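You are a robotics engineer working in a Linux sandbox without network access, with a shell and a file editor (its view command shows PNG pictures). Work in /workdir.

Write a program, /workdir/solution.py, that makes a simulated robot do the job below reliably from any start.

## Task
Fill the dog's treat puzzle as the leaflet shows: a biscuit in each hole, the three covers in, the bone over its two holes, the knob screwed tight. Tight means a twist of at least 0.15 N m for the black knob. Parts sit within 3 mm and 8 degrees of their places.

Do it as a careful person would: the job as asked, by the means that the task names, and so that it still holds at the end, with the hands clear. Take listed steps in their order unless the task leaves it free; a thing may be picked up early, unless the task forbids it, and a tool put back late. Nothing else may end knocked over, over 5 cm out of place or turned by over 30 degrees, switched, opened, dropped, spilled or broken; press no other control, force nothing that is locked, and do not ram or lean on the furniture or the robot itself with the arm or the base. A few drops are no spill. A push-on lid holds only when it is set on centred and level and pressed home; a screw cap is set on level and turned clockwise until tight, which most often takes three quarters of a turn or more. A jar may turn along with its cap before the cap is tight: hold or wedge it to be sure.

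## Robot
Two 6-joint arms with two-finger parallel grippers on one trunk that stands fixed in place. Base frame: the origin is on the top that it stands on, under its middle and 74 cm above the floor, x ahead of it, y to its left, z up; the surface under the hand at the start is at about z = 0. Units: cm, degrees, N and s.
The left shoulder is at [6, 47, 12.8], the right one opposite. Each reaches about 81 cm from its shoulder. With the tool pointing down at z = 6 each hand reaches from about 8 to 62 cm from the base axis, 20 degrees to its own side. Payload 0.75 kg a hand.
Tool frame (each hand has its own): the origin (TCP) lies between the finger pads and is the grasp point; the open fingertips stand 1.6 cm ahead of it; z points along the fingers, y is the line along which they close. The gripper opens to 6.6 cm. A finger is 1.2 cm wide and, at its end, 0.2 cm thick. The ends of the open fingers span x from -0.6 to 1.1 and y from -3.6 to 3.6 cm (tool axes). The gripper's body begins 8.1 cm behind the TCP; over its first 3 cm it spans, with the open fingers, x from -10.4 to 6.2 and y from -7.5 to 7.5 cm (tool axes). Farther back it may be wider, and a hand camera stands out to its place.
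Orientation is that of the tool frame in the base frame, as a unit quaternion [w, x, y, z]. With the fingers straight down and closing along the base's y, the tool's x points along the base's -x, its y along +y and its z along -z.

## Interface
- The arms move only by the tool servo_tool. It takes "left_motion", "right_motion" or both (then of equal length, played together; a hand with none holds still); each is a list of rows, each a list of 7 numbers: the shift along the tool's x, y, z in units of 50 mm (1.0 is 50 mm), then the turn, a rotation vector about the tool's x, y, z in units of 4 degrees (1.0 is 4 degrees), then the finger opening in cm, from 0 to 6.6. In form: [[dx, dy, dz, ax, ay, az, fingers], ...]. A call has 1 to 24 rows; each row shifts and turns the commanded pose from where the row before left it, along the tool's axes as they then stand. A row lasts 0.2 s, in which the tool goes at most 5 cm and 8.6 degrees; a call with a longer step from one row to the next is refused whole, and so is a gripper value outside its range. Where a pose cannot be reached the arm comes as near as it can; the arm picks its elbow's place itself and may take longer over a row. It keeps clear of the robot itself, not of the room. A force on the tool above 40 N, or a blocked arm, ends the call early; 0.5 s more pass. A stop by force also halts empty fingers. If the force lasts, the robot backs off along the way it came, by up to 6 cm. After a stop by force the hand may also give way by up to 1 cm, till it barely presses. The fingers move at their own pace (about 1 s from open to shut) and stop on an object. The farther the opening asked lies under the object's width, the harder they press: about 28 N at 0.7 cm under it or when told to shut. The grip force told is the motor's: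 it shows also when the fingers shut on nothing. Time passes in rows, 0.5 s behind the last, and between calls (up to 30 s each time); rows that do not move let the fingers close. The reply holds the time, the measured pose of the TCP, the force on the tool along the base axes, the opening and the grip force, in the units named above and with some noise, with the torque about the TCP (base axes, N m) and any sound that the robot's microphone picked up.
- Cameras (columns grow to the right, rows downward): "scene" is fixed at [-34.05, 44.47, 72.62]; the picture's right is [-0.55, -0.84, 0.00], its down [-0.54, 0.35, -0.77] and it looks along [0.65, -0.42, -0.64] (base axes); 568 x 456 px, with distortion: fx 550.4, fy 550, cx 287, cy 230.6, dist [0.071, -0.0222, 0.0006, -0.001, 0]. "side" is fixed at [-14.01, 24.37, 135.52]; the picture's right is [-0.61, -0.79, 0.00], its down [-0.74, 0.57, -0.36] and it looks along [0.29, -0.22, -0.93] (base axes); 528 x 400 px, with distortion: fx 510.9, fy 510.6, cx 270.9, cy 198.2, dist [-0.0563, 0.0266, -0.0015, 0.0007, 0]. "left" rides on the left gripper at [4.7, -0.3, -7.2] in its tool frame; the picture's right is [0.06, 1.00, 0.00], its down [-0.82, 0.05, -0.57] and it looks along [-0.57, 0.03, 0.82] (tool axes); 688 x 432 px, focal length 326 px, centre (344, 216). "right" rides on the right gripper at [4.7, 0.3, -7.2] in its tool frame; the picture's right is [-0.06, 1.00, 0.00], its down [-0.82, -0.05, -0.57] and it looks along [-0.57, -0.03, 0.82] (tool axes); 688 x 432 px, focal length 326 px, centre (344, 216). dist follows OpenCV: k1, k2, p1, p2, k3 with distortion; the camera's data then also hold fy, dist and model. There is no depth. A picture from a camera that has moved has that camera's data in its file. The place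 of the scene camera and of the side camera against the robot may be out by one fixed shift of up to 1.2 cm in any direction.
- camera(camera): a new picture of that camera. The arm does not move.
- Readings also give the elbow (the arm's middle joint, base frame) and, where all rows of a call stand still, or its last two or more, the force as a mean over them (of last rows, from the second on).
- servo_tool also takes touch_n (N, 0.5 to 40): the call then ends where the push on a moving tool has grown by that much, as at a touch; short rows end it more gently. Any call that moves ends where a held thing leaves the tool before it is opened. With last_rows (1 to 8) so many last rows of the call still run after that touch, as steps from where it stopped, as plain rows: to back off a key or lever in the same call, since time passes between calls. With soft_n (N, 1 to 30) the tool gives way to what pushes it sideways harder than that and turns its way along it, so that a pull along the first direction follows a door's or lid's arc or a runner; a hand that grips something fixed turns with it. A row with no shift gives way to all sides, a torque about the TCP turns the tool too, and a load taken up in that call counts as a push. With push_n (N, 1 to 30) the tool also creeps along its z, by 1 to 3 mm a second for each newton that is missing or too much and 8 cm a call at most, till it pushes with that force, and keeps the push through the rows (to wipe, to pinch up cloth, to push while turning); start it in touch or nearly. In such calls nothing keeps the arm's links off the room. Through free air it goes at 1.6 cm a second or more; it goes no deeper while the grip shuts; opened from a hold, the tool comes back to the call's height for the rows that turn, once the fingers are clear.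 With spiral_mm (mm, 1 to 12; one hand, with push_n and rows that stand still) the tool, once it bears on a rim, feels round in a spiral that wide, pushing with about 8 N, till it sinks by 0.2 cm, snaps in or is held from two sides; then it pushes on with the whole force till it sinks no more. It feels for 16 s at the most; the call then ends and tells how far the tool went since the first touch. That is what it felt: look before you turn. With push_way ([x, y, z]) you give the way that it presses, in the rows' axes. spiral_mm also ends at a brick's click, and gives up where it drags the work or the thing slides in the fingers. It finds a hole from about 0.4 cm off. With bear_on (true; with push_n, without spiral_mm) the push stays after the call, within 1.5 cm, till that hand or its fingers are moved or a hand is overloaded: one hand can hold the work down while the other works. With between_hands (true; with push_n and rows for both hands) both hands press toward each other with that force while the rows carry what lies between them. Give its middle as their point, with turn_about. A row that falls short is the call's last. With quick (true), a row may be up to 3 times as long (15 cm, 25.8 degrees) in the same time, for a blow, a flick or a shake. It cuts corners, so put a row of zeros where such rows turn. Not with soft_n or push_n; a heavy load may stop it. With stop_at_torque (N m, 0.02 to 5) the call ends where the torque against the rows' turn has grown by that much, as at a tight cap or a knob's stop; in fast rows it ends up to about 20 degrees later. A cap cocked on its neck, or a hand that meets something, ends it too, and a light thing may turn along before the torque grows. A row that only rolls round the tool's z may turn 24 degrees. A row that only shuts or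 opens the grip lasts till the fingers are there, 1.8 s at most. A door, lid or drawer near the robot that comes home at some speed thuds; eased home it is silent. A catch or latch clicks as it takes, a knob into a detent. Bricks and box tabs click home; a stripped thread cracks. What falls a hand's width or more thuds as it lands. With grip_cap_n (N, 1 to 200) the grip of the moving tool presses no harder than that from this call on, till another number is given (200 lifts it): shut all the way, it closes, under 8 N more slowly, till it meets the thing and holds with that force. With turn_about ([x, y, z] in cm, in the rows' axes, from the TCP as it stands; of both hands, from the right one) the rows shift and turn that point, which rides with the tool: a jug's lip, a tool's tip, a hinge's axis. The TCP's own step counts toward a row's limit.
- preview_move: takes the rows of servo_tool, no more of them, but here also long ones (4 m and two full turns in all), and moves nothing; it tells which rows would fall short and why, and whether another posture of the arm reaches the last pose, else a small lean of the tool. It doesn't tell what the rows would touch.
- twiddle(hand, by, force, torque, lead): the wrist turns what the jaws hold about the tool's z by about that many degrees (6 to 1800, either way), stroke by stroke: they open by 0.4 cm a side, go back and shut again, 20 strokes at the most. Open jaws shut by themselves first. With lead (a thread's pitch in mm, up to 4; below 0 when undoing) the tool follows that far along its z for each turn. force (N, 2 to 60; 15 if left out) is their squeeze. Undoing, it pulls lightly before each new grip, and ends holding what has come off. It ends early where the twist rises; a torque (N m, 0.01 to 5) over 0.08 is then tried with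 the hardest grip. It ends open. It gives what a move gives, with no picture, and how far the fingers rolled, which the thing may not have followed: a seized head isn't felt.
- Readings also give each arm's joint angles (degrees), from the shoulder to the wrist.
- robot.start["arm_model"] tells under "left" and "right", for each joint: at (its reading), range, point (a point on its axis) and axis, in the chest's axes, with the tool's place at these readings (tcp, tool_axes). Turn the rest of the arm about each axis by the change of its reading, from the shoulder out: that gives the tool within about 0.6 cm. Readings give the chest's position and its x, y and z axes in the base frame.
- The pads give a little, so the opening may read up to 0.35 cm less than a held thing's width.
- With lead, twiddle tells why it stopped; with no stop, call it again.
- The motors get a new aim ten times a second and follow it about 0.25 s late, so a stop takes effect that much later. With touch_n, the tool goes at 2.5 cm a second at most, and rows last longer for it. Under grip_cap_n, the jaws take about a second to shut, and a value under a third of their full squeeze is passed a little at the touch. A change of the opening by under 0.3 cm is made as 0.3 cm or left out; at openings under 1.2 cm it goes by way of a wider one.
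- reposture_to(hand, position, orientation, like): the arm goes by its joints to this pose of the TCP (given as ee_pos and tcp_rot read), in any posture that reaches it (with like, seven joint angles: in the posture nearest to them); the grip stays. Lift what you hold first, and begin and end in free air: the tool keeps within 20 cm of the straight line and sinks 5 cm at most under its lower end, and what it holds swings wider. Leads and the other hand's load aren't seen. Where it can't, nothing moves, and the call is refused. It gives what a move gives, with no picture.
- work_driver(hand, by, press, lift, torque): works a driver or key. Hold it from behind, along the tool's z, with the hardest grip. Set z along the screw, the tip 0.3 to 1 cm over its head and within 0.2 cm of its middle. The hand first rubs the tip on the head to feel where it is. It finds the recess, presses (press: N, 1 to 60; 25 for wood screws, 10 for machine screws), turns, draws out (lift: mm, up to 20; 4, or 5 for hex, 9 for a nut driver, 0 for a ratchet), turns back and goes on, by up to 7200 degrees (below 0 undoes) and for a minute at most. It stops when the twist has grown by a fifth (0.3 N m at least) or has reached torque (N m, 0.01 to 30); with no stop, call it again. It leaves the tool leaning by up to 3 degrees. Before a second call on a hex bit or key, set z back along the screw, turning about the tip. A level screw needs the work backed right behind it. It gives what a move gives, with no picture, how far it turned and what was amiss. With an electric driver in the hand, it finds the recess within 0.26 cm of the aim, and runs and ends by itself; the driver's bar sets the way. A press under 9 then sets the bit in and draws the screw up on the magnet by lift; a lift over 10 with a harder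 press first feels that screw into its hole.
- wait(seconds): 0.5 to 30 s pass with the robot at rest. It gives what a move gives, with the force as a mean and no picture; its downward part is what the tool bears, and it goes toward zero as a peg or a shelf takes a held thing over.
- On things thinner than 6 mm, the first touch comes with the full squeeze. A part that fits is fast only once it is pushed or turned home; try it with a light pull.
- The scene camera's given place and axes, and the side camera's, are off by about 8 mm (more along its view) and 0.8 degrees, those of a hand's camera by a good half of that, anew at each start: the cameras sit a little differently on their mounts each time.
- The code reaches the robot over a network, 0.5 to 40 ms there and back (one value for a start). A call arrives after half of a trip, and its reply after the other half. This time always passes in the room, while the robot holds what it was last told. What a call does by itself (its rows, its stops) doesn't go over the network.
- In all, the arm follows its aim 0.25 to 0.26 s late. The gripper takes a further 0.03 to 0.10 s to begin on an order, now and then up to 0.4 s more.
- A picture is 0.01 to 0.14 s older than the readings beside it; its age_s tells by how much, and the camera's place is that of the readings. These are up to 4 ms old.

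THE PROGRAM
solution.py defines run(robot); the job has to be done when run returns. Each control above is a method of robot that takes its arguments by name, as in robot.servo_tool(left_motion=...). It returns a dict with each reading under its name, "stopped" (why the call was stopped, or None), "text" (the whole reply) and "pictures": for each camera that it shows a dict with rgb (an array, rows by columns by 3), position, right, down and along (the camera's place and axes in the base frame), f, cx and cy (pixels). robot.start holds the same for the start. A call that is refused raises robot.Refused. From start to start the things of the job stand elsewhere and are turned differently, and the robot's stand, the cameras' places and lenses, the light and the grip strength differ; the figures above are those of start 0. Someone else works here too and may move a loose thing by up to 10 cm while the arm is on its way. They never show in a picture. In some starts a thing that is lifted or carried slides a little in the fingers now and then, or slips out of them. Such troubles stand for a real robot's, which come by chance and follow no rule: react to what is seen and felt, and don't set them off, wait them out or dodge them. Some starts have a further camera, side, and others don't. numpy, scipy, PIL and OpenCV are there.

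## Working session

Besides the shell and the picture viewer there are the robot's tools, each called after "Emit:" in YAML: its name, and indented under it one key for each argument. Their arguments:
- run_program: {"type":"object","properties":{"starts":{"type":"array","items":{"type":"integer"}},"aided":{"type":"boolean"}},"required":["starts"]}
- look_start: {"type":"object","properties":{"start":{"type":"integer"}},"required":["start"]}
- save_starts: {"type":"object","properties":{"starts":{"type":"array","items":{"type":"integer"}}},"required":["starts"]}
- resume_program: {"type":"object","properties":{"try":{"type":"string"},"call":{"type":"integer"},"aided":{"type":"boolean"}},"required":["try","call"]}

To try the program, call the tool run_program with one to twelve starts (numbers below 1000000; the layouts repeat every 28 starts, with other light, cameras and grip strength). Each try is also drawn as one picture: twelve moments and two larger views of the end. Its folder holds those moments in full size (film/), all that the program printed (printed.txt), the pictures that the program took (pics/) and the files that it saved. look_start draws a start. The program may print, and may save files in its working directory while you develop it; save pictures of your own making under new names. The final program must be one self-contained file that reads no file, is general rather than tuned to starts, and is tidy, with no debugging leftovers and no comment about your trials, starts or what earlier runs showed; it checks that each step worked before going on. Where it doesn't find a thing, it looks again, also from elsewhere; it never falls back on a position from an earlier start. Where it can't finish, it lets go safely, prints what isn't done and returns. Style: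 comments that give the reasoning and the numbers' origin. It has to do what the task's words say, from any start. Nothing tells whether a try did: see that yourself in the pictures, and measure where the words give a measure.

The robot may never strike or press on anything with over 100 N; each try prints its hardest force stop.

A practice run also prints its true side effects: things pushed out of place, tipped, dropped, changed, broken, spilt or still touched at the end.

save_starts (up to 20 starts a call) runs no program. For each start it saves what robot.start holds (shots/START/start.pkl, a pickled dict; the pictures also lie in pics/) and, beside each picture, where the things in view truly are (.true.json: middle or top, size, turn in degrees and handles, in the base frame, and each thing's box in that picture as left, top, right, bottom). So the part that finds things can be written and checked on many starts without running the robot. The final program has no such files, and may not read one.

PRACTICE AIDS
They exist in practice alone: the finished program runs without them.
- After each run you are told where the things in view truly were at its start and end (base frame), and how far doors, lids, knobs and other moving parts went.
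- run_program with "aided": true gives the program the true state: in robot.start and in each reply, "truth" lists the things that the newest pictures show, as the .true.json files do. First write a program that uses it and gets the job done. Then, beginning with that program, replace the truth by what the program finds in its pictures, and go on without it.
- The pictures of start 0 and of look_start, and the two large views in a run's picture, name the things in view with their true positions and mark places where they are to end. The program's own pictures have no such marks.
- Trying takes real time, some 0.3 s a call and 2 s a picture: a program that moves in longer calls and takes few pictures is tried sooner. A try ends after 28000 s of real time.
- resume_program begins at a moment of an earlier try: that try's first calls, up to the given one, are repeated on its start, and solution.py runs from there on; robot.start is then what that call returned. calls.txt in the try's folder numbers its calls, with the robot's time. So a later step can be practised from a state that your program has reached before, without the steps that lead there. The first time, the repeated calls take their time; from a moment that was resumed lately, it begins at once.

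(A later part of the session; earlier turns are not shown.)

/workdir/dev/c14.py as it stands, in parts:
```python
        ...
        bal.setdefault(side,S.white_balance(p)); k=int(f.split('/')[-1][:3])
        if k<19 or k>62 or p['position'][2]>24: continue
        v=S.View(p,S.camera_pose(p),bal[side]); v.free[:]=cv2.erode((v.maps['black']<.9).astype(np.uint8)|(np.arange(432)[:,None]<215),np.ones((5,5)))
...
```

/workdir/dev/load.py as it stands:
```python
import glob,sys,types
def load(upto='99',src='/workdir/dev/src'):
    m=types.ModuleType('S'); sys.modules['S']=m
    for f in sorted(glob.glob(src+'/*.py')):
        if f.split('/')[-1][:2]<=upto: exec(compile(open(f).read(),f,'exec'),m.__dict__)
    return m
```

```bash
cd /workdir/dev; ls ../runs/047_start604/pics | grep png | tr '\n' ' ' | cut -c1-900; sed -i 's/if k<19 or k>62 or/if k<42 or k>215 or/' c14.py; (OMP_NUM_THREADS=1 timeout 500 python c14.py ../runs/047_start60[0-5] & OMP_NUM_THREADS=1 timeout 500 python c14.py ../runs/047_start60[6-9] ../runs/047_start61[01]; wait) | sort
```

```text
000_left.png 000_right.png 000_scene.png 000_side.png 005_left.png 008_left.png 010_left.png 014_left.png 016_left.png 019_left.png 021_left.png 024_left.png 026_left.png 033_right.png 036_right.png 038_right.png 042_right.png 044_right.png 047_right.png 049_right.png 052_right.png 054_right.png 058_left.png 060_left.png 069_left.png 072_left.png 080_left.png 084_left.png 086_left.png 095_left.png 099_left.png 109_left.png 114_right.png 116_right.png 122_right.png 124_right.png 135_right.png 139_right.png 147_right.png 152_left.png 154_left.png 164_left.png 167_left.png 176_left.png 178_left.png 181_left.png 191_left.png 194_left.png 204_left.png 208_right.png 210_right.png 214_left.png 217_right.png 220_left.png 224_right.png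 226_right.png 228_right.png 236_right.png 241_right.png 244_right.png 258_right.png 261_left.png 265_right.png 267_right.png 275_right.png 278_right.png 292_right.
600 0.4(n1) 1.0(n3) 0.7(n1) 0.6(n2) 1.1(n1)
601 0.8(n3) 0.6(n4) 1.2(n1) 1.1(n3) 0.5(n1)
602 1.0(n1) 0.9(n4) 1.1(n2) 1.7(n1) 2.8(n1)
603 1.1(n1) 1.9(n1) - 1.3(n1) 1.8(n1)
604 0.8(n1) 0.8(n2) 1.3(n2) 0.4(n1) 3.0(n1)
605 - 0.9(n2) 0.6(n1) 1.2(n1) -
606 0.6(n1) 1.2(n1) 0.2(n1) - -
607 0.3(n1) 0.8(n2) - 1.1(n1) -
608 1.7(n4) 0.2(n5) 0.9(n1) 0.6(n1) 0.8(n1)
609 1.7(n2) 0.2(n3) 0.4(n1) 1.5(n1) -
610 0.9(n3) 1.1(n1) 0.2(n3) 0.8(n2) 1.4(n1)
611 0.4(n2) 0.3(n2) 0.7(n1) 0.4(n1) 1.1(n1)
```

```bash
cd /workdir; cmp solution.py dev/sol_v3.py && echo same; wc -l solution.py dev/src/*.py
```

```text
same
  2291 solution.py
    12 dev/src/00_header.py
   168 dev/src/10_geometry.py
   154 dev/src/20_shapes.py
   147 dev/src/25_things.py
   228 dev/src/30_vision.py
   212 dev/src/40_arm.py
    94 dev/src/50_calibration.py
   325 dev/src/60_scene.py
   300 dev/src/70_plan.py
   635 dev/src/80_job.py
  4566 total
```

```bash
cd /workdir; cat dev/src/80_job.py
```

```text
# ---------------------------------------------------------------------------
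# The job.
# ---------------------------------------------------------------------------

# Views of the board for calibration: distance, turn and tilt of the hand.
CALIBRATION_VIEWS = ((24, 0, 0), (22, 50, 18), (22, -50, 18), (17, -20, -12), (15, 70, 0), (13, 0, 22), (12, -65, 0))
OUTLOOKS = ((-30, 22), (-65, 5), (0, 10), (-70, 25), (-45, -10))  # yaw and tilt of the left hand

TIGHT = 0.15  # N m
ATTEMPTS = 12  # at each step, handing over and retaking included


def sits(seat, miss, least_score):
    """One picture tells the height poorly. But a cover that is caught on its rim leans by
    9 degrees, or is turned by more than the 2.6 degrees that its recess allows."""
    lean, turn = (15, 7) if seat.kind is BISCUIT else (5, 7) if seat.kind is BONE else (5, 4)
    return (miss.score > least_score and norm(miss.pose[:2, 3]) < 0.5 and miss.pose[2, 3] < 1.0
            and lean_of(miss.pose) < lean and abs(yaw_of(miss.pose)) < turn)


class Job:
    def __init__(self, robot):
        self.arms = [Arm(robot, side) for side in SHOULDER]
        self.scene = Scene(self.arms)
        self.holder = self.held = self.hold = None  # an arm, the part in its hand, and its pose in the tool frame
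        self.lost = None  # a kind of part and the place at which it left the fingers
        self.calibrations = 0
        self.calibrated = self.tight = self.inspected = False

    # ----- getting about -----

    def go(self, arm, goal, rest=0):
        load = carry(self.hold, self.held.kind.shape.corners()[::3]) if arm is self.holder else None
        points = hand_points(max(arm.opening, arm.gap), load)
        legs = plan_way(arm, goal, points, self.scene.obstacles(arm, near_margin=0.8))
        for leg in legs:
            arm.follow(leg, rest if leg is legs[-1] else 0)

    def park(self, arm):
        """Out of the other arm's way, over the hand's own end of the table."""
        goal = hand_pose(SHOULDER[arm.side] * (1, 0.94, 0) + (32, 0, 18), 0)
        if apart(arm.tool, goal) > 4:
            self.go(arm, goal)

    def travel(self, arm, goal, rest=1):
        for other in self.arms:
            if other is not arm:
                self.park(other)
        self.go(arm, goal, rest)

    def look_from(self, arm, tool):
        """A picture from a pose, or None if the arm does not get there."""
        if arm is not self.holder:
            arm.opening = OPEN
        try:
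            self.travel(arm, tool, rest=2)
        except Setback:
            if self.holder is not None:
                raise
            return None
        return arm.look()

    def look_at(self, target, distance, turn=0.0, tilt=0.0, arm=None):
        arm = arm or next(arm for arm in self.arms if arm.side == nearest_side(target))
        tool = viewpoint(arm, target, distance, self.scene.obstacles(arm, with_other_arm=False), turn, tilt)
        return None if tool is None else self.look_from(arm, tool)

    # ----- getting to know the arms and the table -----

    def calibrate(self):
        scene, calibration, shots = self.scene, Calibration(self.arms), []
        self.calibrations += 1

        def use(shot):
            if shot is None:
                return
            shots.append(shot)
            calibration.add_fingers(shot)
            view = shot.view()
            scene.see_leaflet(view)
            fit = find_board(view, [3, 3, 2, 5, 5, 5])
            if fit is not None:
                calibration.add_board(shot, view, fit)
                scene.board = calibration.solve()

        for arm in self.arms:
            arm.bend_elbow()
            self.park(arm)
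        for arm in self.arms[::1 if self.calibrations % 2 else -1]:
            # First a look across the table from well back, for the leaflet and the board.
            sign = np.sign(SHOULDER[arm.side][1])
            for yaw, tilt in OUTLOOKS:
                use(self.look_from(arm, hand_pose((26, 20 * sign, 26), yaw * sign, tilt)))
                if calibration.boards and scene.leaflet is not None:
                    break
            if not calibration.boards:
                raise Setback("the board is not to be seen")
            for distance, turn, tilt in CALIBRATION_VIEWS:
                use(self.look_at(scene.board[:3, 3], distance, turn, tilt, arm))
            arm.fingers(2.5)
            calibration.add_fingers(arm.look())
        scene.board = calibration.solve()
        if not calibration.is_complete():
            raise Setback("an arm has not seen enough of the board and of its fingers")
        if not calibration.agrees() and self.calibrations < 3:
            raise Setback("the pictures of the board do not agree")
        self.calibrated, scene.doubt, scene.leaflet_votes = True, 0.0, 0
        views = [shot.view() for shot in shots]
        for view in views:
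            scene.see_leaflet(view)
        for shot, view in zip(shots, views):
            scene.survey(view, shot.arm)

    def see_board(self, arm):
        """Finds the board again after it was not where it was expected."""
        for distance, turn in ((22, 0), (30, 45), (30, -45)):
            shot = self.look_at(self.scene.board[:3, 3], distance, turn, arm=arm)
            if shot is not None and self.scene.track_board(self.without_load(shot)):
                return
        raise Setback("the board is not to be seen")

    def search(self, kind, near, rounds=3):
        """Looks over the table, from near outwards, until one more part of the kind shows.
        The first round looks for parts that stand as they should, unless one is known to have fallen."""
        scene = self.scene
        known = scene.count(kind)
        for number, turn in enumerate((0, 60, -60)[:rounds]):
            if number:
                scene.unseen[:] = True
            examined = []
            while scene.unseen.any():
                spots = scene.spots[scene.unseen]
                # A wide patch goes before specks up to 30 cm nearer, which mostly lie behind something.
                company = (norm(spots[:, None] - spots, axis=2) < 8).sum(1)  # 45 at the most
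                first = spots[np.argmin(norm(spots[:, :2] - near[:2], axis=1) - 30 * company / 45)]
                scene.unseen &= norm(scene.spots - first, axis=1) > 5
                shot = self.look_at(spots[norm(spots - first, axis=1) < 16].mean(0), 26, turn)
                if shot is None:
                    continue
                view = shot.view()
                scene.track_board(view)
                scene.survey(view, shot.arm)
                for place in scene.suspects(view, shot.arm, kind) if number or kind in scene.fallen else ():
                    if scene.count(kind) == known and all(norm(place - old) > 2 for old in examined):
                        examined.append(place)
                        self.examine(kind, place, turn)
                if scene.count(kind) > known:
                    return True
        return False

    def examine(self, kind, place, turn):
        """A close look at what may be a fallen part, which may even have fallen into a seat."""
        scene, shot = self.scene, self.look_at(place, 12, turn)
        if shot is None:
            return
        view = shot.view()
        scene.track_board(view)
        for seat in scene.seats:
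            near = norm((scene.board @ seat.local)[:2, 3] - place[:2]) < 3
            if seat.kind is kind and near and not seat.filled and sits(seat, scene.seat_miss(view, seat), 0.6):
                seat.filled = True
                scene.fallen.discard(kind)
                return
        for patch in scene.suspects(view, shot.arm, kind):
            found = locate_fallen(view, kind, patch) if norm((patch - place)[:2]) < 2 + kind.radius else None
            if found is not None:
                scene.enter(kind, found)
                scene.fallen.discard(kind)
                return

    def lose(self, kind, place):
        self.lost = kind, place
        self.scene.fallen.add(kind)

    # ----- taking a part -----

    def sight(self, arm, thing, radius):
        """Measures a part's place afresh. Raises a setback if it has gone or been moved."""
        scene, view = self.scene, arm.look().view()
        found = locate(view, thing.kind, thing.pose, radius, any_yaw=radius > 1)
        if found is None:
            scene.loose.remove(thing)
            scene.distrust(thing.pose[:3, 3], 16)
            if lean_of(thing.pose) > 1 or scene.on_board(thing.pose[:3, 3]):
                self.lose(thing.kind, thing.pose[:3, 3])
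        if found is None or radius > 1:
            scene.survey(view, arm)
        if found is None:
            raise Setback(f"the {thing.kind.name} is not where it was")
        scene.enter(thing.kind, found)

    def take(self, arm, thing, grip):
        kind, scene = thing.kind, self.scene
        arm.opening = OPEN
        self.travel(arm, hover(arm, thing.pose @ grip, CARRY_HEIGHT + 1 - kind.tips, along_fingers=True))
        self.sight(arm, thing, 2.0)
        opening = kind.width + 2 * SIDE_ROOM
        if strain(arm, thing.pose @ grip, 1.5, hand_points(opening), scene.obstacles(arm, but=thing), 0) == np.inf:
            raise Setback(f"there is no room to grip the {kind.name} this way")
        arm.opening = opening
        above = carry(thing.pose, kind.shape.corners())[:, 2].max() - carry(thing.pose @ grip, PAD)[2]
        arm.straight(hover(arm, thing.pose @ grip, above + 1.9, along_fingers=True), rest=1)
        self.sight(arm, thing, 0.8)
        pads, up = carry(thing.pose @ grip, PAD), way_up(arm, thing.pose @ grip)
        arm.settle(pads + 0.5 * up, 0.15, 0.3, PAD, tries=2)
        if not arm.settle(pads, 0.08, 0.1, PAD) and norm(pads - carry(arm.tool, PAD)) > 0.25:
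            raise Setback(f"the fingers did not get round the {kind.name}")
        arm.fingers(0, kind.squeeze)
        self.holder, self.held, self.hold = arm, thing, inv(arm.tool) @ thing.pose
        scene.loose.remove(thing)
        self.check_grip()
        arm.shift_to(arm.tool[:3, 3] + 1.4 * up)
        arm.straight(hover(arm, arm.tool, max(CARRY_HEIGHT - 0.7 - kind.lowest(thing.pose), 3)))
        self.check_grip()

    def gripping(self):
        """The pads give by up to 0.35 cm."""
        return -0.55 < self.holder.gap - self.held.kind.width < 0.25

    def check_grip(self):
        if not self.gripping():
            raise Setback(f"the {self.held.kind.name} is not in the fingers")

    # ----- setting it down -----

    def without_load(self, shot):
        view = shot.view()
        return view if self.held is None else view.hiding(self.held.kind.shape.corners_at(shot.tool() @ self.hold), 6)

    def measure_hold(self, shot):
        """Finds how the part now sits in the fingers. It may slide and pivot between the pads,
        but they keep its axis in the plane midway between them."""
        kind, tool, view = self.held.kind, shot.tool(), shot.view()
        gripped = carry(self.hold, (kind.tips + 0.4) * UP)
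        square = rot_from_vector(np.degrees(np.cross(self.hold[:3, 2], self.hold[:3, 2] * (1, 0, 1))))
        hold = moved(pivoted(self.hold, square, gripped), (0, -gripped[1], 0))
        spread = [0.5, 0.04, 0.5, 0.7, 6, 6 if kind in RECESSES and kind.period else 1.5]

        def slid(angle, across, out):
            return tool @ moved(pivoted(hold, rot_y(angle), gripped), (across, 0, out))

        def merit(fit):
            """Of two fits that are about as good, the one that has pivoted less is the likelier."""
            return fit.count * fit.score * (1 - 0.01 * min(norm(step_between(tool @ hold, fit.pose)[3:]), 10))

        # The two edges of a bevel are easily taken for each other, so the fit is begun many times.
        starts = itertools.product((0, 8, -8), (0, 0.15, -0.15, 0.3, -0.3), (0, 0.3, -0.3))
        fits = [fit_shape(view, kind.shape, tool @ hold, spread, slid(*start), (4, 2, 2), tool[:3, :3])
                for start in starts]
        if max(fits, key=merit).score < 0.7:
            poses = [slid(angle, 0, out) for angle in range(-60, 61, 12) for out in (0, 0.5)]
            for start in match_poses(view, kind.shape, poses, 1.2)[:8]:
                aside = carry(inv(tool) @ start, (kind.tips + 0.4) * UP)[1]
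                fits.append(fit_shape(view, kind.shape, moved(start, -aside * tool[:3, 1]), spread, axes=tool[:3, :3]))
        best = max(fits, key=merit)
        if best.score < 0.5:
            return False
        self.hold = inv(tool) @ best.pose
        return True

    def look_with_load(self, arm):
        """Measures the held part and the board in one picture. False if the board was not found."""
        shot = arm.look()
        self.check_grip()
        if not self.measure_hold(shot):
            raise Setback(f"the {self.held.kind.name} cannot be made out in the fingers")
        return self.scene.track_board(self.without_load(shot))

    def over_seat(self, seat, turn, height):
        return self.scene.board @ upright(*seat.local[:2, 3], height, turn)

    def line_up(self, arm, seat, turn):
        """Brings the part to just over its seat, level and turned to fit."""
        wanted = functools.partial(self.over_seat, seat, turn)
        for _ in range(4):
            goal = wanted(0)
            above = hover(arm, goal @ inv(self.hold), CARRY_HEIGHT + 0.5 - BOARD_TOP)
            self.travel(arm, above, rest=2)
            if not self.look_with_load(arm):  # the board has been moved, or the part hides too much of it
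                self.see_board(arm)
                self.travel(arm, above)
            if apart(goal, wanted(0)) < 1.0:
                break
        else:
            raise Setback("the board keeps moving")
        height = max(seat.rim, 0) + 0.7
        arm.straight(wanted(height + 0.6) @ inv(self.hold))
        for _ in range(5):
            arm.settle(wanted(height)[:3, 3], 0.1, 0.2, self.hold[:3, 3], tries=3)
            self.look_with_load(arm)
            miss = step_between(wanted(height), arm.tool @ self.hold)
            if norm(miss[3:5]) > 1.5 or (abs(miss[5]) > 1.0 and seat.kind.period):
                arm.straight(wanted(height + 0.4) @ inv(self.hold))
            elif norm(miss[:2]) < 0.25:
                return
        raise Setback(f"the {seat.kind.name} could not be lined up")

    def lower(self, arm, point, place, circles=()):
        """Takes a point of the tool or its load straight down to a place. False if it stays caught on something.

        Friction in the joints reads as up to 5 N on the way down, and the arm gives 1.4 N for
        each mm, so short steps keep a touch under the 8 N at which a cover pivots in the fingers.
        A part that is caught is led round circles, and slides in when it is pushed the right way.
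        From 0.45 cm down its seat guides it, and to steer against that would shove the board.
        """
        circles, limit = list(circles), max(6.5, arm.force[2] + 2.5)
< truncated lines 307-331 >
... BISCUIT else 0.06, 0.12, self.hold[:3, 3], tries=8)
            if not self.lower(arm, self.hold[:3, 3], wanted(down)[:3, 3], circles=(0.2, 0.3, 0.45)):
                return False
        if seat.kind is BISCUIT:  # it has 0.3 cm of room all round, and lands about where it is let go
            arm.settle(wanted(down)[:3, 3], 0.1, 0.3, self.hold[:3, 3], tries=3)
        if seat.kind is KNOB:
            if arm.force[2] < 5:  # it has to bear on the thread, and heights are only known to 0.2 cm
                arm.shift_to(arm.tool[:3, 3] - 0.25 * UP)
            self.look_with_load(arm)  # caught on the stud it can pivot in the fingers, which feels like going on
            miss = inv(wanted(THREAD_START)) @ arm.tool @ self.hold
            return norm(miss[:2, 3]) < 0.4 and miss[2, 3] < 0.35 and lean_of(miss) < 6
        return True

    def release(self):
        self.holder = self.held = self.hold = None

    def withdraw(self, arm):
        """Up off a part, and on to where it shows above the open fingers."""
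        place = way_out(arm, 2.5)
        if place is not None:
            arm.shift_to(place)
        arm.opening = OPEN
        arm.straight(hover(arm, arm.tool, 5 if place is None else 2.5, along_fingers=True), rest=2)

    def put_in(self, arm, seat, turn):
        kind, scene = seat.kind, self.scene
        for _ in range(3):
            self.line_up(arm, seat, turn)
            if self.insert(arm, seat, turn):
                break
            arm.settle(self.over_seat(seat, turn, max(seat.rim, 0) + 1.0)[:3, 3], 0.5, 0.4, self.hold[:3, 3], tries=3)
        else:
            raise Setback(f"the {seat.name} does not go in")
        self.check_grip()
        placed = arm.tool @ self.hold
        self.release()
        self.lose(kind, placed[:3, 3])  # until it has been seen to sit
        if kind is KNOB:  # a quarter turn starts the thread
            self.stroke(arm, placed, arm.tool, 100, stop_at_torque=TIGHT)
        opening = kind.width + (0.5 if kind is BISCUIT else 1.0)
        arm.fingers(opening)
        if kind is BISCUIT and arm.gap < opening - 0.2:  # spread inside the hole, they would lift the board
            arm.fingers(kind.width)
            arm.shift_to(arm.tool[:3, 3] + 0.4 * UP)
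            arm.fingers(opening)
        self.withdraw(arm)
        view = arm.look().view()
        if not self.check_seat(self.flatten(arm, view, seat) if kind is BISCUIT else view, seat):
            raise Setback(f"the {seat.name} does not sit right")
        self.lost = None
        scene.fallen.discard(kind)

    def flatten(self, arm, view, seat):
        """A dropped biscuit can stay wedged aslant in its hole. The shut fingertips then press its high
        side down, stirring to free it. Returns the last view. The dots tell the lean to within 6 degrees."""
        for _ in range(3):
            self.scene.track_board(view)
            flat = self.scene.board @ seat.local
            top = biscuit_top(view, flat)
            if top is None or lean_of(top) < 9:
                break
            # 0.55 cm off the middle still leaves the fingers clear of the wall.
            place = carry(flat, BISCUIT.height * UP) - 0.55 * unit(top[:3, 2] * (1, 1, 0))
            arm.fingers(0, BISCUIT.squeeze)
            arm.settle(place + 2.0 * UP, 0.2, 0.3, FINGERTIP, tries=2)
            arm.settle(place + 1.1 * UP, 0.08, 0.15, FINGERTIP)
            self.lower(arm, FINGERTIP, place, circles=(0.3, 0.45, 0.45))
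            arm.shift_to(arm.tool[:3, 3] + 1.5 * UP)
            self.withdraw(arm)
            view = arm.look().view()
        return view

    def check_seat(self, view, seat):
        seat.filled = True  # the board is looked for with the part on it
        self.scene.track_board(view)
        seat.filled = sits(seat, self.scene.seat_miss(view, seat), 0.5 if seat.kind is BISCUIT else 0.35)
        return seat.filled

    def put_down(self, arm, goal):
        scene, kind = self.scene, self.held.kind
        self.travel(arm, hover(arm, goal @ inv(self.hold), CARRY_HEIGHT + 0.5), rest=2)
        shot = arm.look()
        self.check_grip()
        known = self.measure_hold(shot)
        view = self.without_load(shot)
        scene.track_board(view)
        scene.survey(view, arm)
        if scene.obstacles(arm, near_margin=0.3).room(carry(goal, kind.shape.corners())) < 0:
            raise Setback(f"the place for the {kind.name} is not free")
        arm.straight(moved(goal, (1.2 if known else 2.5) * UP) @ inv(self.hold))
        self.lower(arm, self.hold[:3, 3], goal[:3, 3] - 0.05 * UP)
        placed = arm.tool @ self.hold
        self.release()
        self.lose(kind, placed[:3, 3])  # until it has been seen to stand
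        arm.fingers(kind.width + 1.0)
        self.withdraw(arm)
        found = locate(arm.look().view(), kind, levelled(goal), 1.0) if known and lean_of(goal) < 20 else None
        if found is not None:
            scene.enter(kind, found)
            self.lost = None
            scene.fallen.discard(kind)

    def set_aside(self, arm):
        """Puts the held part on the table, to take it afresh."""
        scene, thing = self.scene, self.held
        thing.pose = arm.tool @ self.hold
        seat = next(seat for seat in scene.seats if seat.kind is thing.kind and not seat.filled)
        obstacles = scene.obstacles(arm, with_other_arm=False)
        way_to = functools.partial(plan_release, arm, thing.kind, self.hold, obstacles=obstacles)
        move = plan_stopover(scene, thing, seat, way_to, dead_end=20)
        if move.cost == np.inf:
            raise Setback(f"there is no place to put the {thing.kind.name} down")
        self.put_down(arm, move.goal)

    def fill(self, seat):
        """One move of a part towards the seat."""
        scene, kind = self.scene, seat.kind
        if not any(thing.kind is kind for thing in scene.loose):
            if not self.search(kind, scene.board[:3, 3]):
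                raise Stuck(f"no {kind.name} is to be seen")
            return
        thing, move, direct = plan_fetch(scene, seat)
        if move.cost == np.inf:  # what is known may be out of date, or the part lie close by something tall
            scene.margin = 0.4
            scene.loose.remove(thing)
            self.lose(kind, thing.pose[:3, 3])
            raise Setback(f"no arm can bring the {kind.name} to its place")
        place = source = thing.pose
        try:
            self.take(move.arm, thing, move.grip)
            if move.goal is None:
                self.set_aside(move.arm)
                return
            place = move.goal @ upright(0, 0, 0, move.turn)
            if direct:
                self.put_in(move.arm, seat, move.turn)
            else:
                self.put_down(move.arm, place)
        except Setback:
            if self.gripping() if thing is self.held else place is source:  # a slip is no fault of the grip
                move.arm.shunned.append(place @ move.grip)
            raise

    # ----- the knob -----

    def stroke(self, arm, knob, start, angle, step=7.5, **options):
        """Turns the hand on clockwise, along the thread through the pose start. False at a torque stop."""
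        about = upright(*knob[:3, 3])
        hand = inv(about) @ start
        turns = np.linspace(0, angle, int(np.ceil(angle / step)) + 1)[1:] - yaw_of(arm.tool @ inv(start))
        tools = [about @ upright(0, 0, -PITCH * turn / 360, -turn) @ hand for turn in turns]
        tools = list(itertools.takewhile(lambda tool: arm.joints_for(moved(tool, 0.5 * UP)) is not None, tools))
        return not tools or arm.follow(tools, learn=False, **options)

    def sight_knob(self, arm, knob, radius):
        found = locate(arm.look().view(), KNOB, knob, radius)
        if found is None:
            self.scene.seats[-1].filled = False
            self.lose(KNOB, knob[:3, 3])
            raise Setback("the knob is not where it was")
        return upright(*found[:3, 3])

    def wind_back(self, arm, knob, yaw, tilt):
        """Takes the open hand to the start of a stroke. Returns the knob as seen from there."""
        now = polar(arm.side, arm.tool)[3] + heading(arm.side, knob[:3, 3])
        arm.shift_to(arm.tool[:3, 3] + 0.3 * UP)
        arm.follow([moved(knob_grip(turned, tilt), knob[:3, 3] + 0.4 * UP)
                    for turned in np.linspace(now, yaw, int(abs(yaw - now) / 7.5) + 2)], rest=1)
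        return self.sight_knob(arm, knob, 0.4)

    def twist(self, arm, knob, steps, enough=np.inf):
        """Turns on in short steps until the wrist reads enough; returns the mean of the last readings."""
        start, torques = arm.tool, []
        while len(torques) < steps and (len(torques) < 3 or np.mean(torques[-3:]) < enough):
            self.stroke(arm, knob, start, 5, step=2.5)
            torques.append(arm.torque[2])
        return np.mean(torques[-3:])

    def tighten(self):
        """Screws the knob down stroke by stroke, and then twists it until the wrist shows it to be tight."""
        scene, opening = self.scene, KNOB.width + 2 * SIDE_ROOM
        knob = scene.board @ upright(*STUD, (THREAD_START + BONE.height) / 2)
        strokes = {arm: plan_stroke(arm, knob, scene.obstacles(arm, KNOB, with_other_arm=False)) for arm in self.arms}
        arm = max(self.arms, key=lambda arm: strokes[arm][0] - 4 * strokes[arm][2] - apart(arm.tool, knob))
        length, yaw, tilt = strokes[arm]
        if length < 30:
            raise Setback("there is no room to turn the knob")
        arm.opening = opening
        self.travel(arm, hover(arm, moved(knob_grip(yaw, tilt), knob[:3, 3]), 4, along_fingers=True), rest=2)
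        knob = self.sight_knob(arm, knob, 1.0)
        arm.straight(moved(knob_grip(yaw, tilt), knob[:3, 3] + 0.5 * UP), length=1.0)
        is_down, waist = False, (KNOB.tips + 0.4) * UP
        for _ in range(60):  # it takes 6 turns, and a stroke is 40 to 320 degrees
            knob = self.wind_back(arm, knob, yaw, tilt)
            idle = self.twist(arm, knob, 3) if is_down else 0.0  # the wrist's own friction, about 0.1 N m
            arm.settle(carry(knob, waist), 0.1, 0.15, carry(inv(knob_grip(yaw, tilt)), waist), tries=6)
            arm.fingers(0, KNOB.squeeze)
            if arm.gap < KNOB.width - 0.55:
                raise Setback("the knob is not in the fingers")
            if is_down:
                # A stop by torque lets the hand spring back, so the last twist is made without one.
                # Twice the twist that is asked for covers the readings' scatter; the pads slip at about 0.4 N m.
                self.tight = self.twist(arm, knob, 10, idle + 2 * TIGHT) > idle + 1.4 * TIGHT
                is_down = False
            elif self.stroke(arm, knob, arm.tool, length, stop_at_torque=TIGHT):
                knob = moved(knob, -PITCH * length / 360 * UP)
            else:
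                is_down = True
            arm.fingers(opening)
            if self.tight:
                break
        self.withdraw(arm)
        if not self.tight or knob[2, 3] > scene.board[2, 3] + BONE.height + 0.3:
            self.tight = False
            raise Setback("the knob does not come down tight on the bone")

    # ----- the steps -----

    def inspect(self):
        """A last look at the covers and the bone, from a second side where one seems amiss."""
        scene = self.scene
        doubtful = [seat for seat in scene.seats if seat.kind not in (BISCUIT, KNOB)]
        for turn in (0, 50, -50):
            shot = self.look_at(scene.board[:3, 3], 18, turn) if doubtful else None
            if shot is not None and scene.track_board(view := shot.view()):
                doubtful = [seat for seat in doubtful if not sits(seat, scene.seat_miss(view, seat), 0.35)]
        for seat in doubtful:
            seat.filled = False
            if seat.kind is BONE:
                raise Stuck("the bone has turned under the knob")
            self.lose(seat.kind, (scene.board @ seat.local)[:3, 3])
        self.inspected = not doubtful

    def free_hands(self):
        """Sets a held part down, or notes where it was lost, and takes low hands up."""
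        if self.holder is not None:
            arm, kind = self.holder, self.held.kind
            arm.play([], 6, learn=False)  # empty fingers need a second to shut
            if self.gripping():
                if kind.lowest(arm.tool @ self.hold) < CARRY_HEIGHT - 1.5 and (place := way_out(arm, 3)) is not None:
                    arm.shift_to(place)
                self.set_aside(arm)
            else:
                self.lose(kind, arm.tool[:3, 3])
                self.release()
        for arm in self.arms:
            if arm.opening == 0:
                arm.fingers(min(arm.gap + 1.0, OPEN))
            if arm.opening < OPEN and arm.tool[2, 3] < CARRY_HEIGHT + 3:
                try:
                    self.withdraw(arm)
                except Setback:
                    self.park(arm)

    def find_lost(self):
        """A fallen part is looked for at once, as it may lie in the way."""
        kind, place = self.lost
        self.scene.distrust(place, 25)
        self.search(kind, place, rounds=1)
        self.lost = None

    def steps_left(self):
        """What is still to do, as (name, action), in order."""
        steps = [] if self.calibrated else [("finding the board", self.calibrate)]
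        steps += [(seat.name, functools.partial(self.fill, seat)) for seat in self.scene.seats if not seat.filled]
        steps += [] if self.tight else [("screwing the knob tight", self.tighten)]
        return steps + ([] if self.inspected else [("the last check", self.inspect)])

    def work(self):
        attempts = collections.Counter()
        while steps := self.steps_left():
            name, action = steps[0]
            attempts[name] += 1
            if attempts[name] == 1:
                self.scene.margin = 1.0
                for arm in self.arms:
                    arm.shunned.clear()
            if attempts[name] > ATTEMPTS:
                raise Stuck(f"{ATTEMPTS} attempts did not do it")
            try:
                self.free_hands()
                if self.lost is not None:
                    self.find_lost()
                else:
                    action()
            except Setback as setback:
                print(f"{name}: {setback}")

    def finish(self):
        for action in [self.free_hands] * 3 + [functools.partial(self.park, arm) for arm in self.arms]:
            try:
                action()
            except Setback as setback:
                print(f"clearing the hands: {setback}")


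def run(robot):
    job = Job(robot)
    try:
        job.work()
        print("Done: all parts sit in their places and the knob is tight.")
    except Exception as reason:  # whatever the cause, the hands are cleared and the rest is told
        print(f"Giving up: {reason}. Not done: {', '.join(name for name, _ in job.steps_left())}.")
    finally:
        job.finish()
```

```bash
cd /workdir; sed -n 298,340p dev/src/80_job.py; grep -n "def biscuit_top" -A42 dev/src/30_vision.py dev/src/60_scene.py | cut -d- -f3- ; cat dev/c11.py; cat dev/c14.py
```

```text
    def lower(self, arm, point, place, circles=()):
        """Takes a point of the tool or its load straight down to a place. False if it stays caught on something.

        Friction in the joints reads as up to 5 N on the way down, and the arm gives 1.4 N for
        each mm, so short steps keep a touch under the 8 N at which a cover pivots in the fingers.
        A part that is caught is led round circles, and slides in when it is pushed the right way.
        From 0.45 cm down its seat guides it, and to steer against that would shove the board.
        """
        circles, limit = list(circles), max(6.5, arm.force[2] + 2.5)
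        guided = carry(arm.tool, point)[2] - 0.45
        for _ in range(30):
            at, caught = carry(arm.tool, point), arm.force[2] > limit
            short = (place - at) * (UP if at[2] < guided else 1)
            if short[2] > (-0.3 if caught else -0.15):
                return True
            if caught and not circles:
                break
            goal = arm.tool[:3, 3] + (*short[:2], -0.05 if caught else max(short[2], -0.35))
            arm.shift_to(*(goal + at_height(circle(circles.pop(0), count=8), 0) if caught else ()), goal)
        return False

    def way_in(self, seat):
        """Pairs of heights: the part is centred exactly at the first and then lowered to the second."""
        if seat.kind is BISCUIT:  # the fingertips stay out of the hole, so it drops the rest of the way
            tips = carry(inv(self.hold), np.vstack(both_fingers(FINGER_HULL, BISCUIT.width)))[:, 2].min()
            return [(seat.rim + 0.2, seat.rim - tips + 0.25)]
        if seat.kind is BONE:  # the stud widens into a sleeve 1.5 cm over the board
            return [(seat.rim + 0.2, seat.rim - 0.6), (1.7, -0.05)]
        return [(seat.rim + 0.2, (THREAD_START if seat.kind is KNOB else seat.local[2, 3]) - 0.05)]

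    def insert(self, arm, seat, turn):
        wanted = functools.partial(self.over_seat, seat, turn)
        for over, down in self.way_in(seat):
            arm.settle(wanted(over)[:3, 3], 0.1 if seat.kind is BISCUIT else 0.06, 0.12, self.hold[:3, 3], tries=8)
            if not self.lower(arm, self.hold[:3, 3], wanted(down)[:3, 3], circles=(0.2, 0.3, 0.45)):
                return False
        if seat.kind is BISCUIT:  # it has 0.3 cm of room all round, and lands about where it is let go
            arm.settle(wanted(down)[:3, 3], 0.1, 0.3, self.hold[:3, 3], tries=3)
        if seat.kind is KNOB:
            if arm.force[2] < 5:  # it has to bear on the thread, and heights are only known to 0.2 cm
                arm.shift_to(arm.tool[:3, 3] - 0.25 * UP)
            self.look_with_load(arm)  # caught on the stud it can pivot in the fingers, which feels like going on
            miss = inv(wanted(THREAD_START)) @ arm.tool @ self.hold
dev/src/60_scene.py:96:def biscuit_top(view, expected):
    """The pose of the top of a biscuit in its hole, from the six dots on it; None if they do not show."""
    grid = ground_grid(np.array([[-1.3, -1.3], [1.3, 1.3]]), 0.02)
    pixels = view.project(carry(expected, at_height(grid.reshape(-1, 2), BISCUIT.height))).reshape(grid.shape)
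    dark = cv2.GaussianBlur(pick_pixels(view.maps["dark"], pixels), (0, 0), 2)
    # A dot is darker than all of a ring of 0.16 cm round it.
    contrast = dark - cv2.dilate(dark, cv2.circle(np.zeros((17, 17), np.uint8), (8, 8), 8, 1))
    peaks = (dark == cv2.dilate(dark, np.ones((11, 11)))) & (contrast > 0.03)
    lens = np.array([[view.focal, 0, view.centre[0]], [0, view.focal, view.centre[1]], [0, 0, 1]])
    for dots in map(np.array, itertools.combinations(pixels[peaks][np.argsort(-contrast[peaks])[:9]], 6)):
        dots = dots[np.argsort(np.arctan2(*(dots - dots.mean(0)).T))]
        _, turns, shifts, misses = cv2.solvePnPGeneric(BISCUIT_DOTS, dots, lens, None, flags=cv2.SOLVEPNP_IPPE)
        if min(misses, default=1) < 0.4:  # a flat pattern fits in two poses
            tops = [pose(cv2.Rodrigues(turn)[0], shift.ravel()) for turn, shift in zip(turns, shifts)]
            return min((view.camera @ top for top in tops), key=lean_of)
    return None


class Scene:
    def __init__(self, arms):
        self.arms = arms
        self.board = self.leaflet = None
        self.leaflet_votes = 0
        self.doubt = 4.0  # how far the hands may be off, as long as they are not calibrated
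        self.margin = 1.0  # kept from tall things, whose places are known to about that
        self.seats = leaflet_steps()
        self.loose = []
        self.fallen = set()  # kinds of which a part has left the fingers and not been found again
        self.area = SURE_AREA.copy()
        spots = ground_grid(SURE_AREA + ((-2, -10), (0, 10)), 2.0).reshape(-1, 2)
        reach = np.min([norm(spots - shoulder[:2], axis=1) for shoulder in SHOULDER.values()], 0)
        self.spots = at_height(spots[(reach > 11) & (reach < 68) & (norm(spots, axis=1) > 6)], 0.8)
        self.unseen = np.ones(len(self.spots), bool)

    def seated(self):
        return [Thing(seat.kind, self.board @ seat.local) for seat in self.seats if seat.filled]

    def count(self, kind):
        return sum(thing.kind is kind for thing in self.loose + self.seated())

    def on_board(self, points):
        return (abs(carry(inv(self.board), points)[..., :2]) < BOARD_HALF).all(-1)

"""biscuit offsets from the hole's middle: dots' ray cut with the known height; and by the truth"""
import glob,re,sys,numpy as np,harness,pickle
from load import load
S=load(); out=[]
for d in sorted(sum((glob.glob('/workdir/runs/%s_*'%a) for a in sys.argv[1:]),[])):
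    rb=harness.Replay(d); row=[]; held=None
    for l in open(d+'/out.txt'):
        m=re.match(r'#(\d+) +lower .* miss \[ *(\S+) +(\S+) +(\S+) *\] F (.*)',l)
        if m: held=(float(m[2]),float(m[3]),m[5])
        m=re.match(r'#(\d+) +seat_miss _ (.*biscuit.*) -> ',l)
        if not m: continue
        n=int(m[1]); job=harness.restore(S,rb,d+'/st/%d.pkl'%n); rb.i=n-1; a=job.arms[rb.log[n-1][1]['camera']=='right']; v=a.look().view()
        seat=next(s for s in job.scene.seats if s.name==m[2]); flat=job.scene.board@seat.local; top=S.biscuit_top(v,flat)
        if top is None: row.append('none'); continue
        p=v.on_plane(v.project(top[None,:3,3]),flat[2,3]+1.5)[0]; off=(p-flat[:3,3])[:2]
        tr=rb.log[n-1][2]['truth']; B=[t for t in tr if 'puzzle' in t['name']]; bs=[t for t in tr if 'biscuit' in t['name']]; toff=np.full(2,np.nan)
        if B and bs:
            h=(S.upright(*B[0]['centre'][:2],0,B[0]['yaw'])@seat.local)[:2,3]; toff=min((np.array(t['centre'][:2])-h for t in bs),key=np.linalg.norm)
        tool=a.tool; R=np.c_[S.unit(tool[:2,0]),S.unit(tool[:2,1])]
        out.append((d[-3:],n,seat.rim,off@R,toff@R,np.array(held[:2])@R,np.degrees(np.arccos(-tool[2,2])),held[2])); row.append('%.2f(%.2f)'%(np.linalg.norm(off),np.linalg.norm(toff)))
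    print(d[-3:],*row)
pickle.dump(out,open('/tmp/bis.pkl','wb'))
r=np.array([np.linalg.norm(o[3]) for o in out]); print(np.histogram(r,np.arange(0,.45,.04))[0])
for o in out:
    if np.linalg.norm(o[3])>.24: print(o[0],o[1],o[2],'seen',o[3],'true',o[4],'short',o[5],'tilt %.0f'%o[6],o[7])
"""biscuit offsets (mm) from a standalone run's own pictures: board and dots fitted in the same picture"""
import sys,glob,json,numpy as np,cv2
from load import load
S=load()
for d in sys.argv[1:]:
    bal={}; res=[[] for _ in range(5)]
    for f in sorted(glob.glob(d+'/pics/*_left.json')+glob.glob(d+'/pics/*_right.json')):
        p=json.load(open(f)); p['rgb']=cv2.imread(f[:-4]+'png')[...,::-1]; side=f.split('_')[-1]
        bal.setdefault(side,S.white_balance(p)); k=int(f.split('/')[-1][:3])
        if k<42 or k>215 or p['position'][2]>24: continue
        v=S.View(p,S.camera_pose(p),bal[side]); v.free[:]=cv2.erode((v.maps['black']<.9).astype(np.uint8)|(np.arange(432)[:,None]<215),np.ones((5,5)))
        fit=S.find_board(v,[3,3,2,5,5,5])
        if fit is None: continue
        for i,seat in enumerate(S.leaflet_steps()[:5]):
            flat=fit.pose@seat.local; px=v.project(flat[None,:3,3])[0]
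            if not(20<px[0]<668 and 20<px[1]<412): continue
            top=S.biscuit_top(v,flat)
            if top is None: continue
            e,t=S.carry(S.inv(flat),np.array([v.camera[:3,3],top[:3,3]])); q=e+(t-e)*(1.5-e[2])/(t-e)[2]
            res[i].append(q[:2]*10)
    print(d[-3:],*['%.1f(n%d)'%(np.linalg.norm(np.median(r,0)),len(r)) if r else '-' for r in res],flush=True)
```

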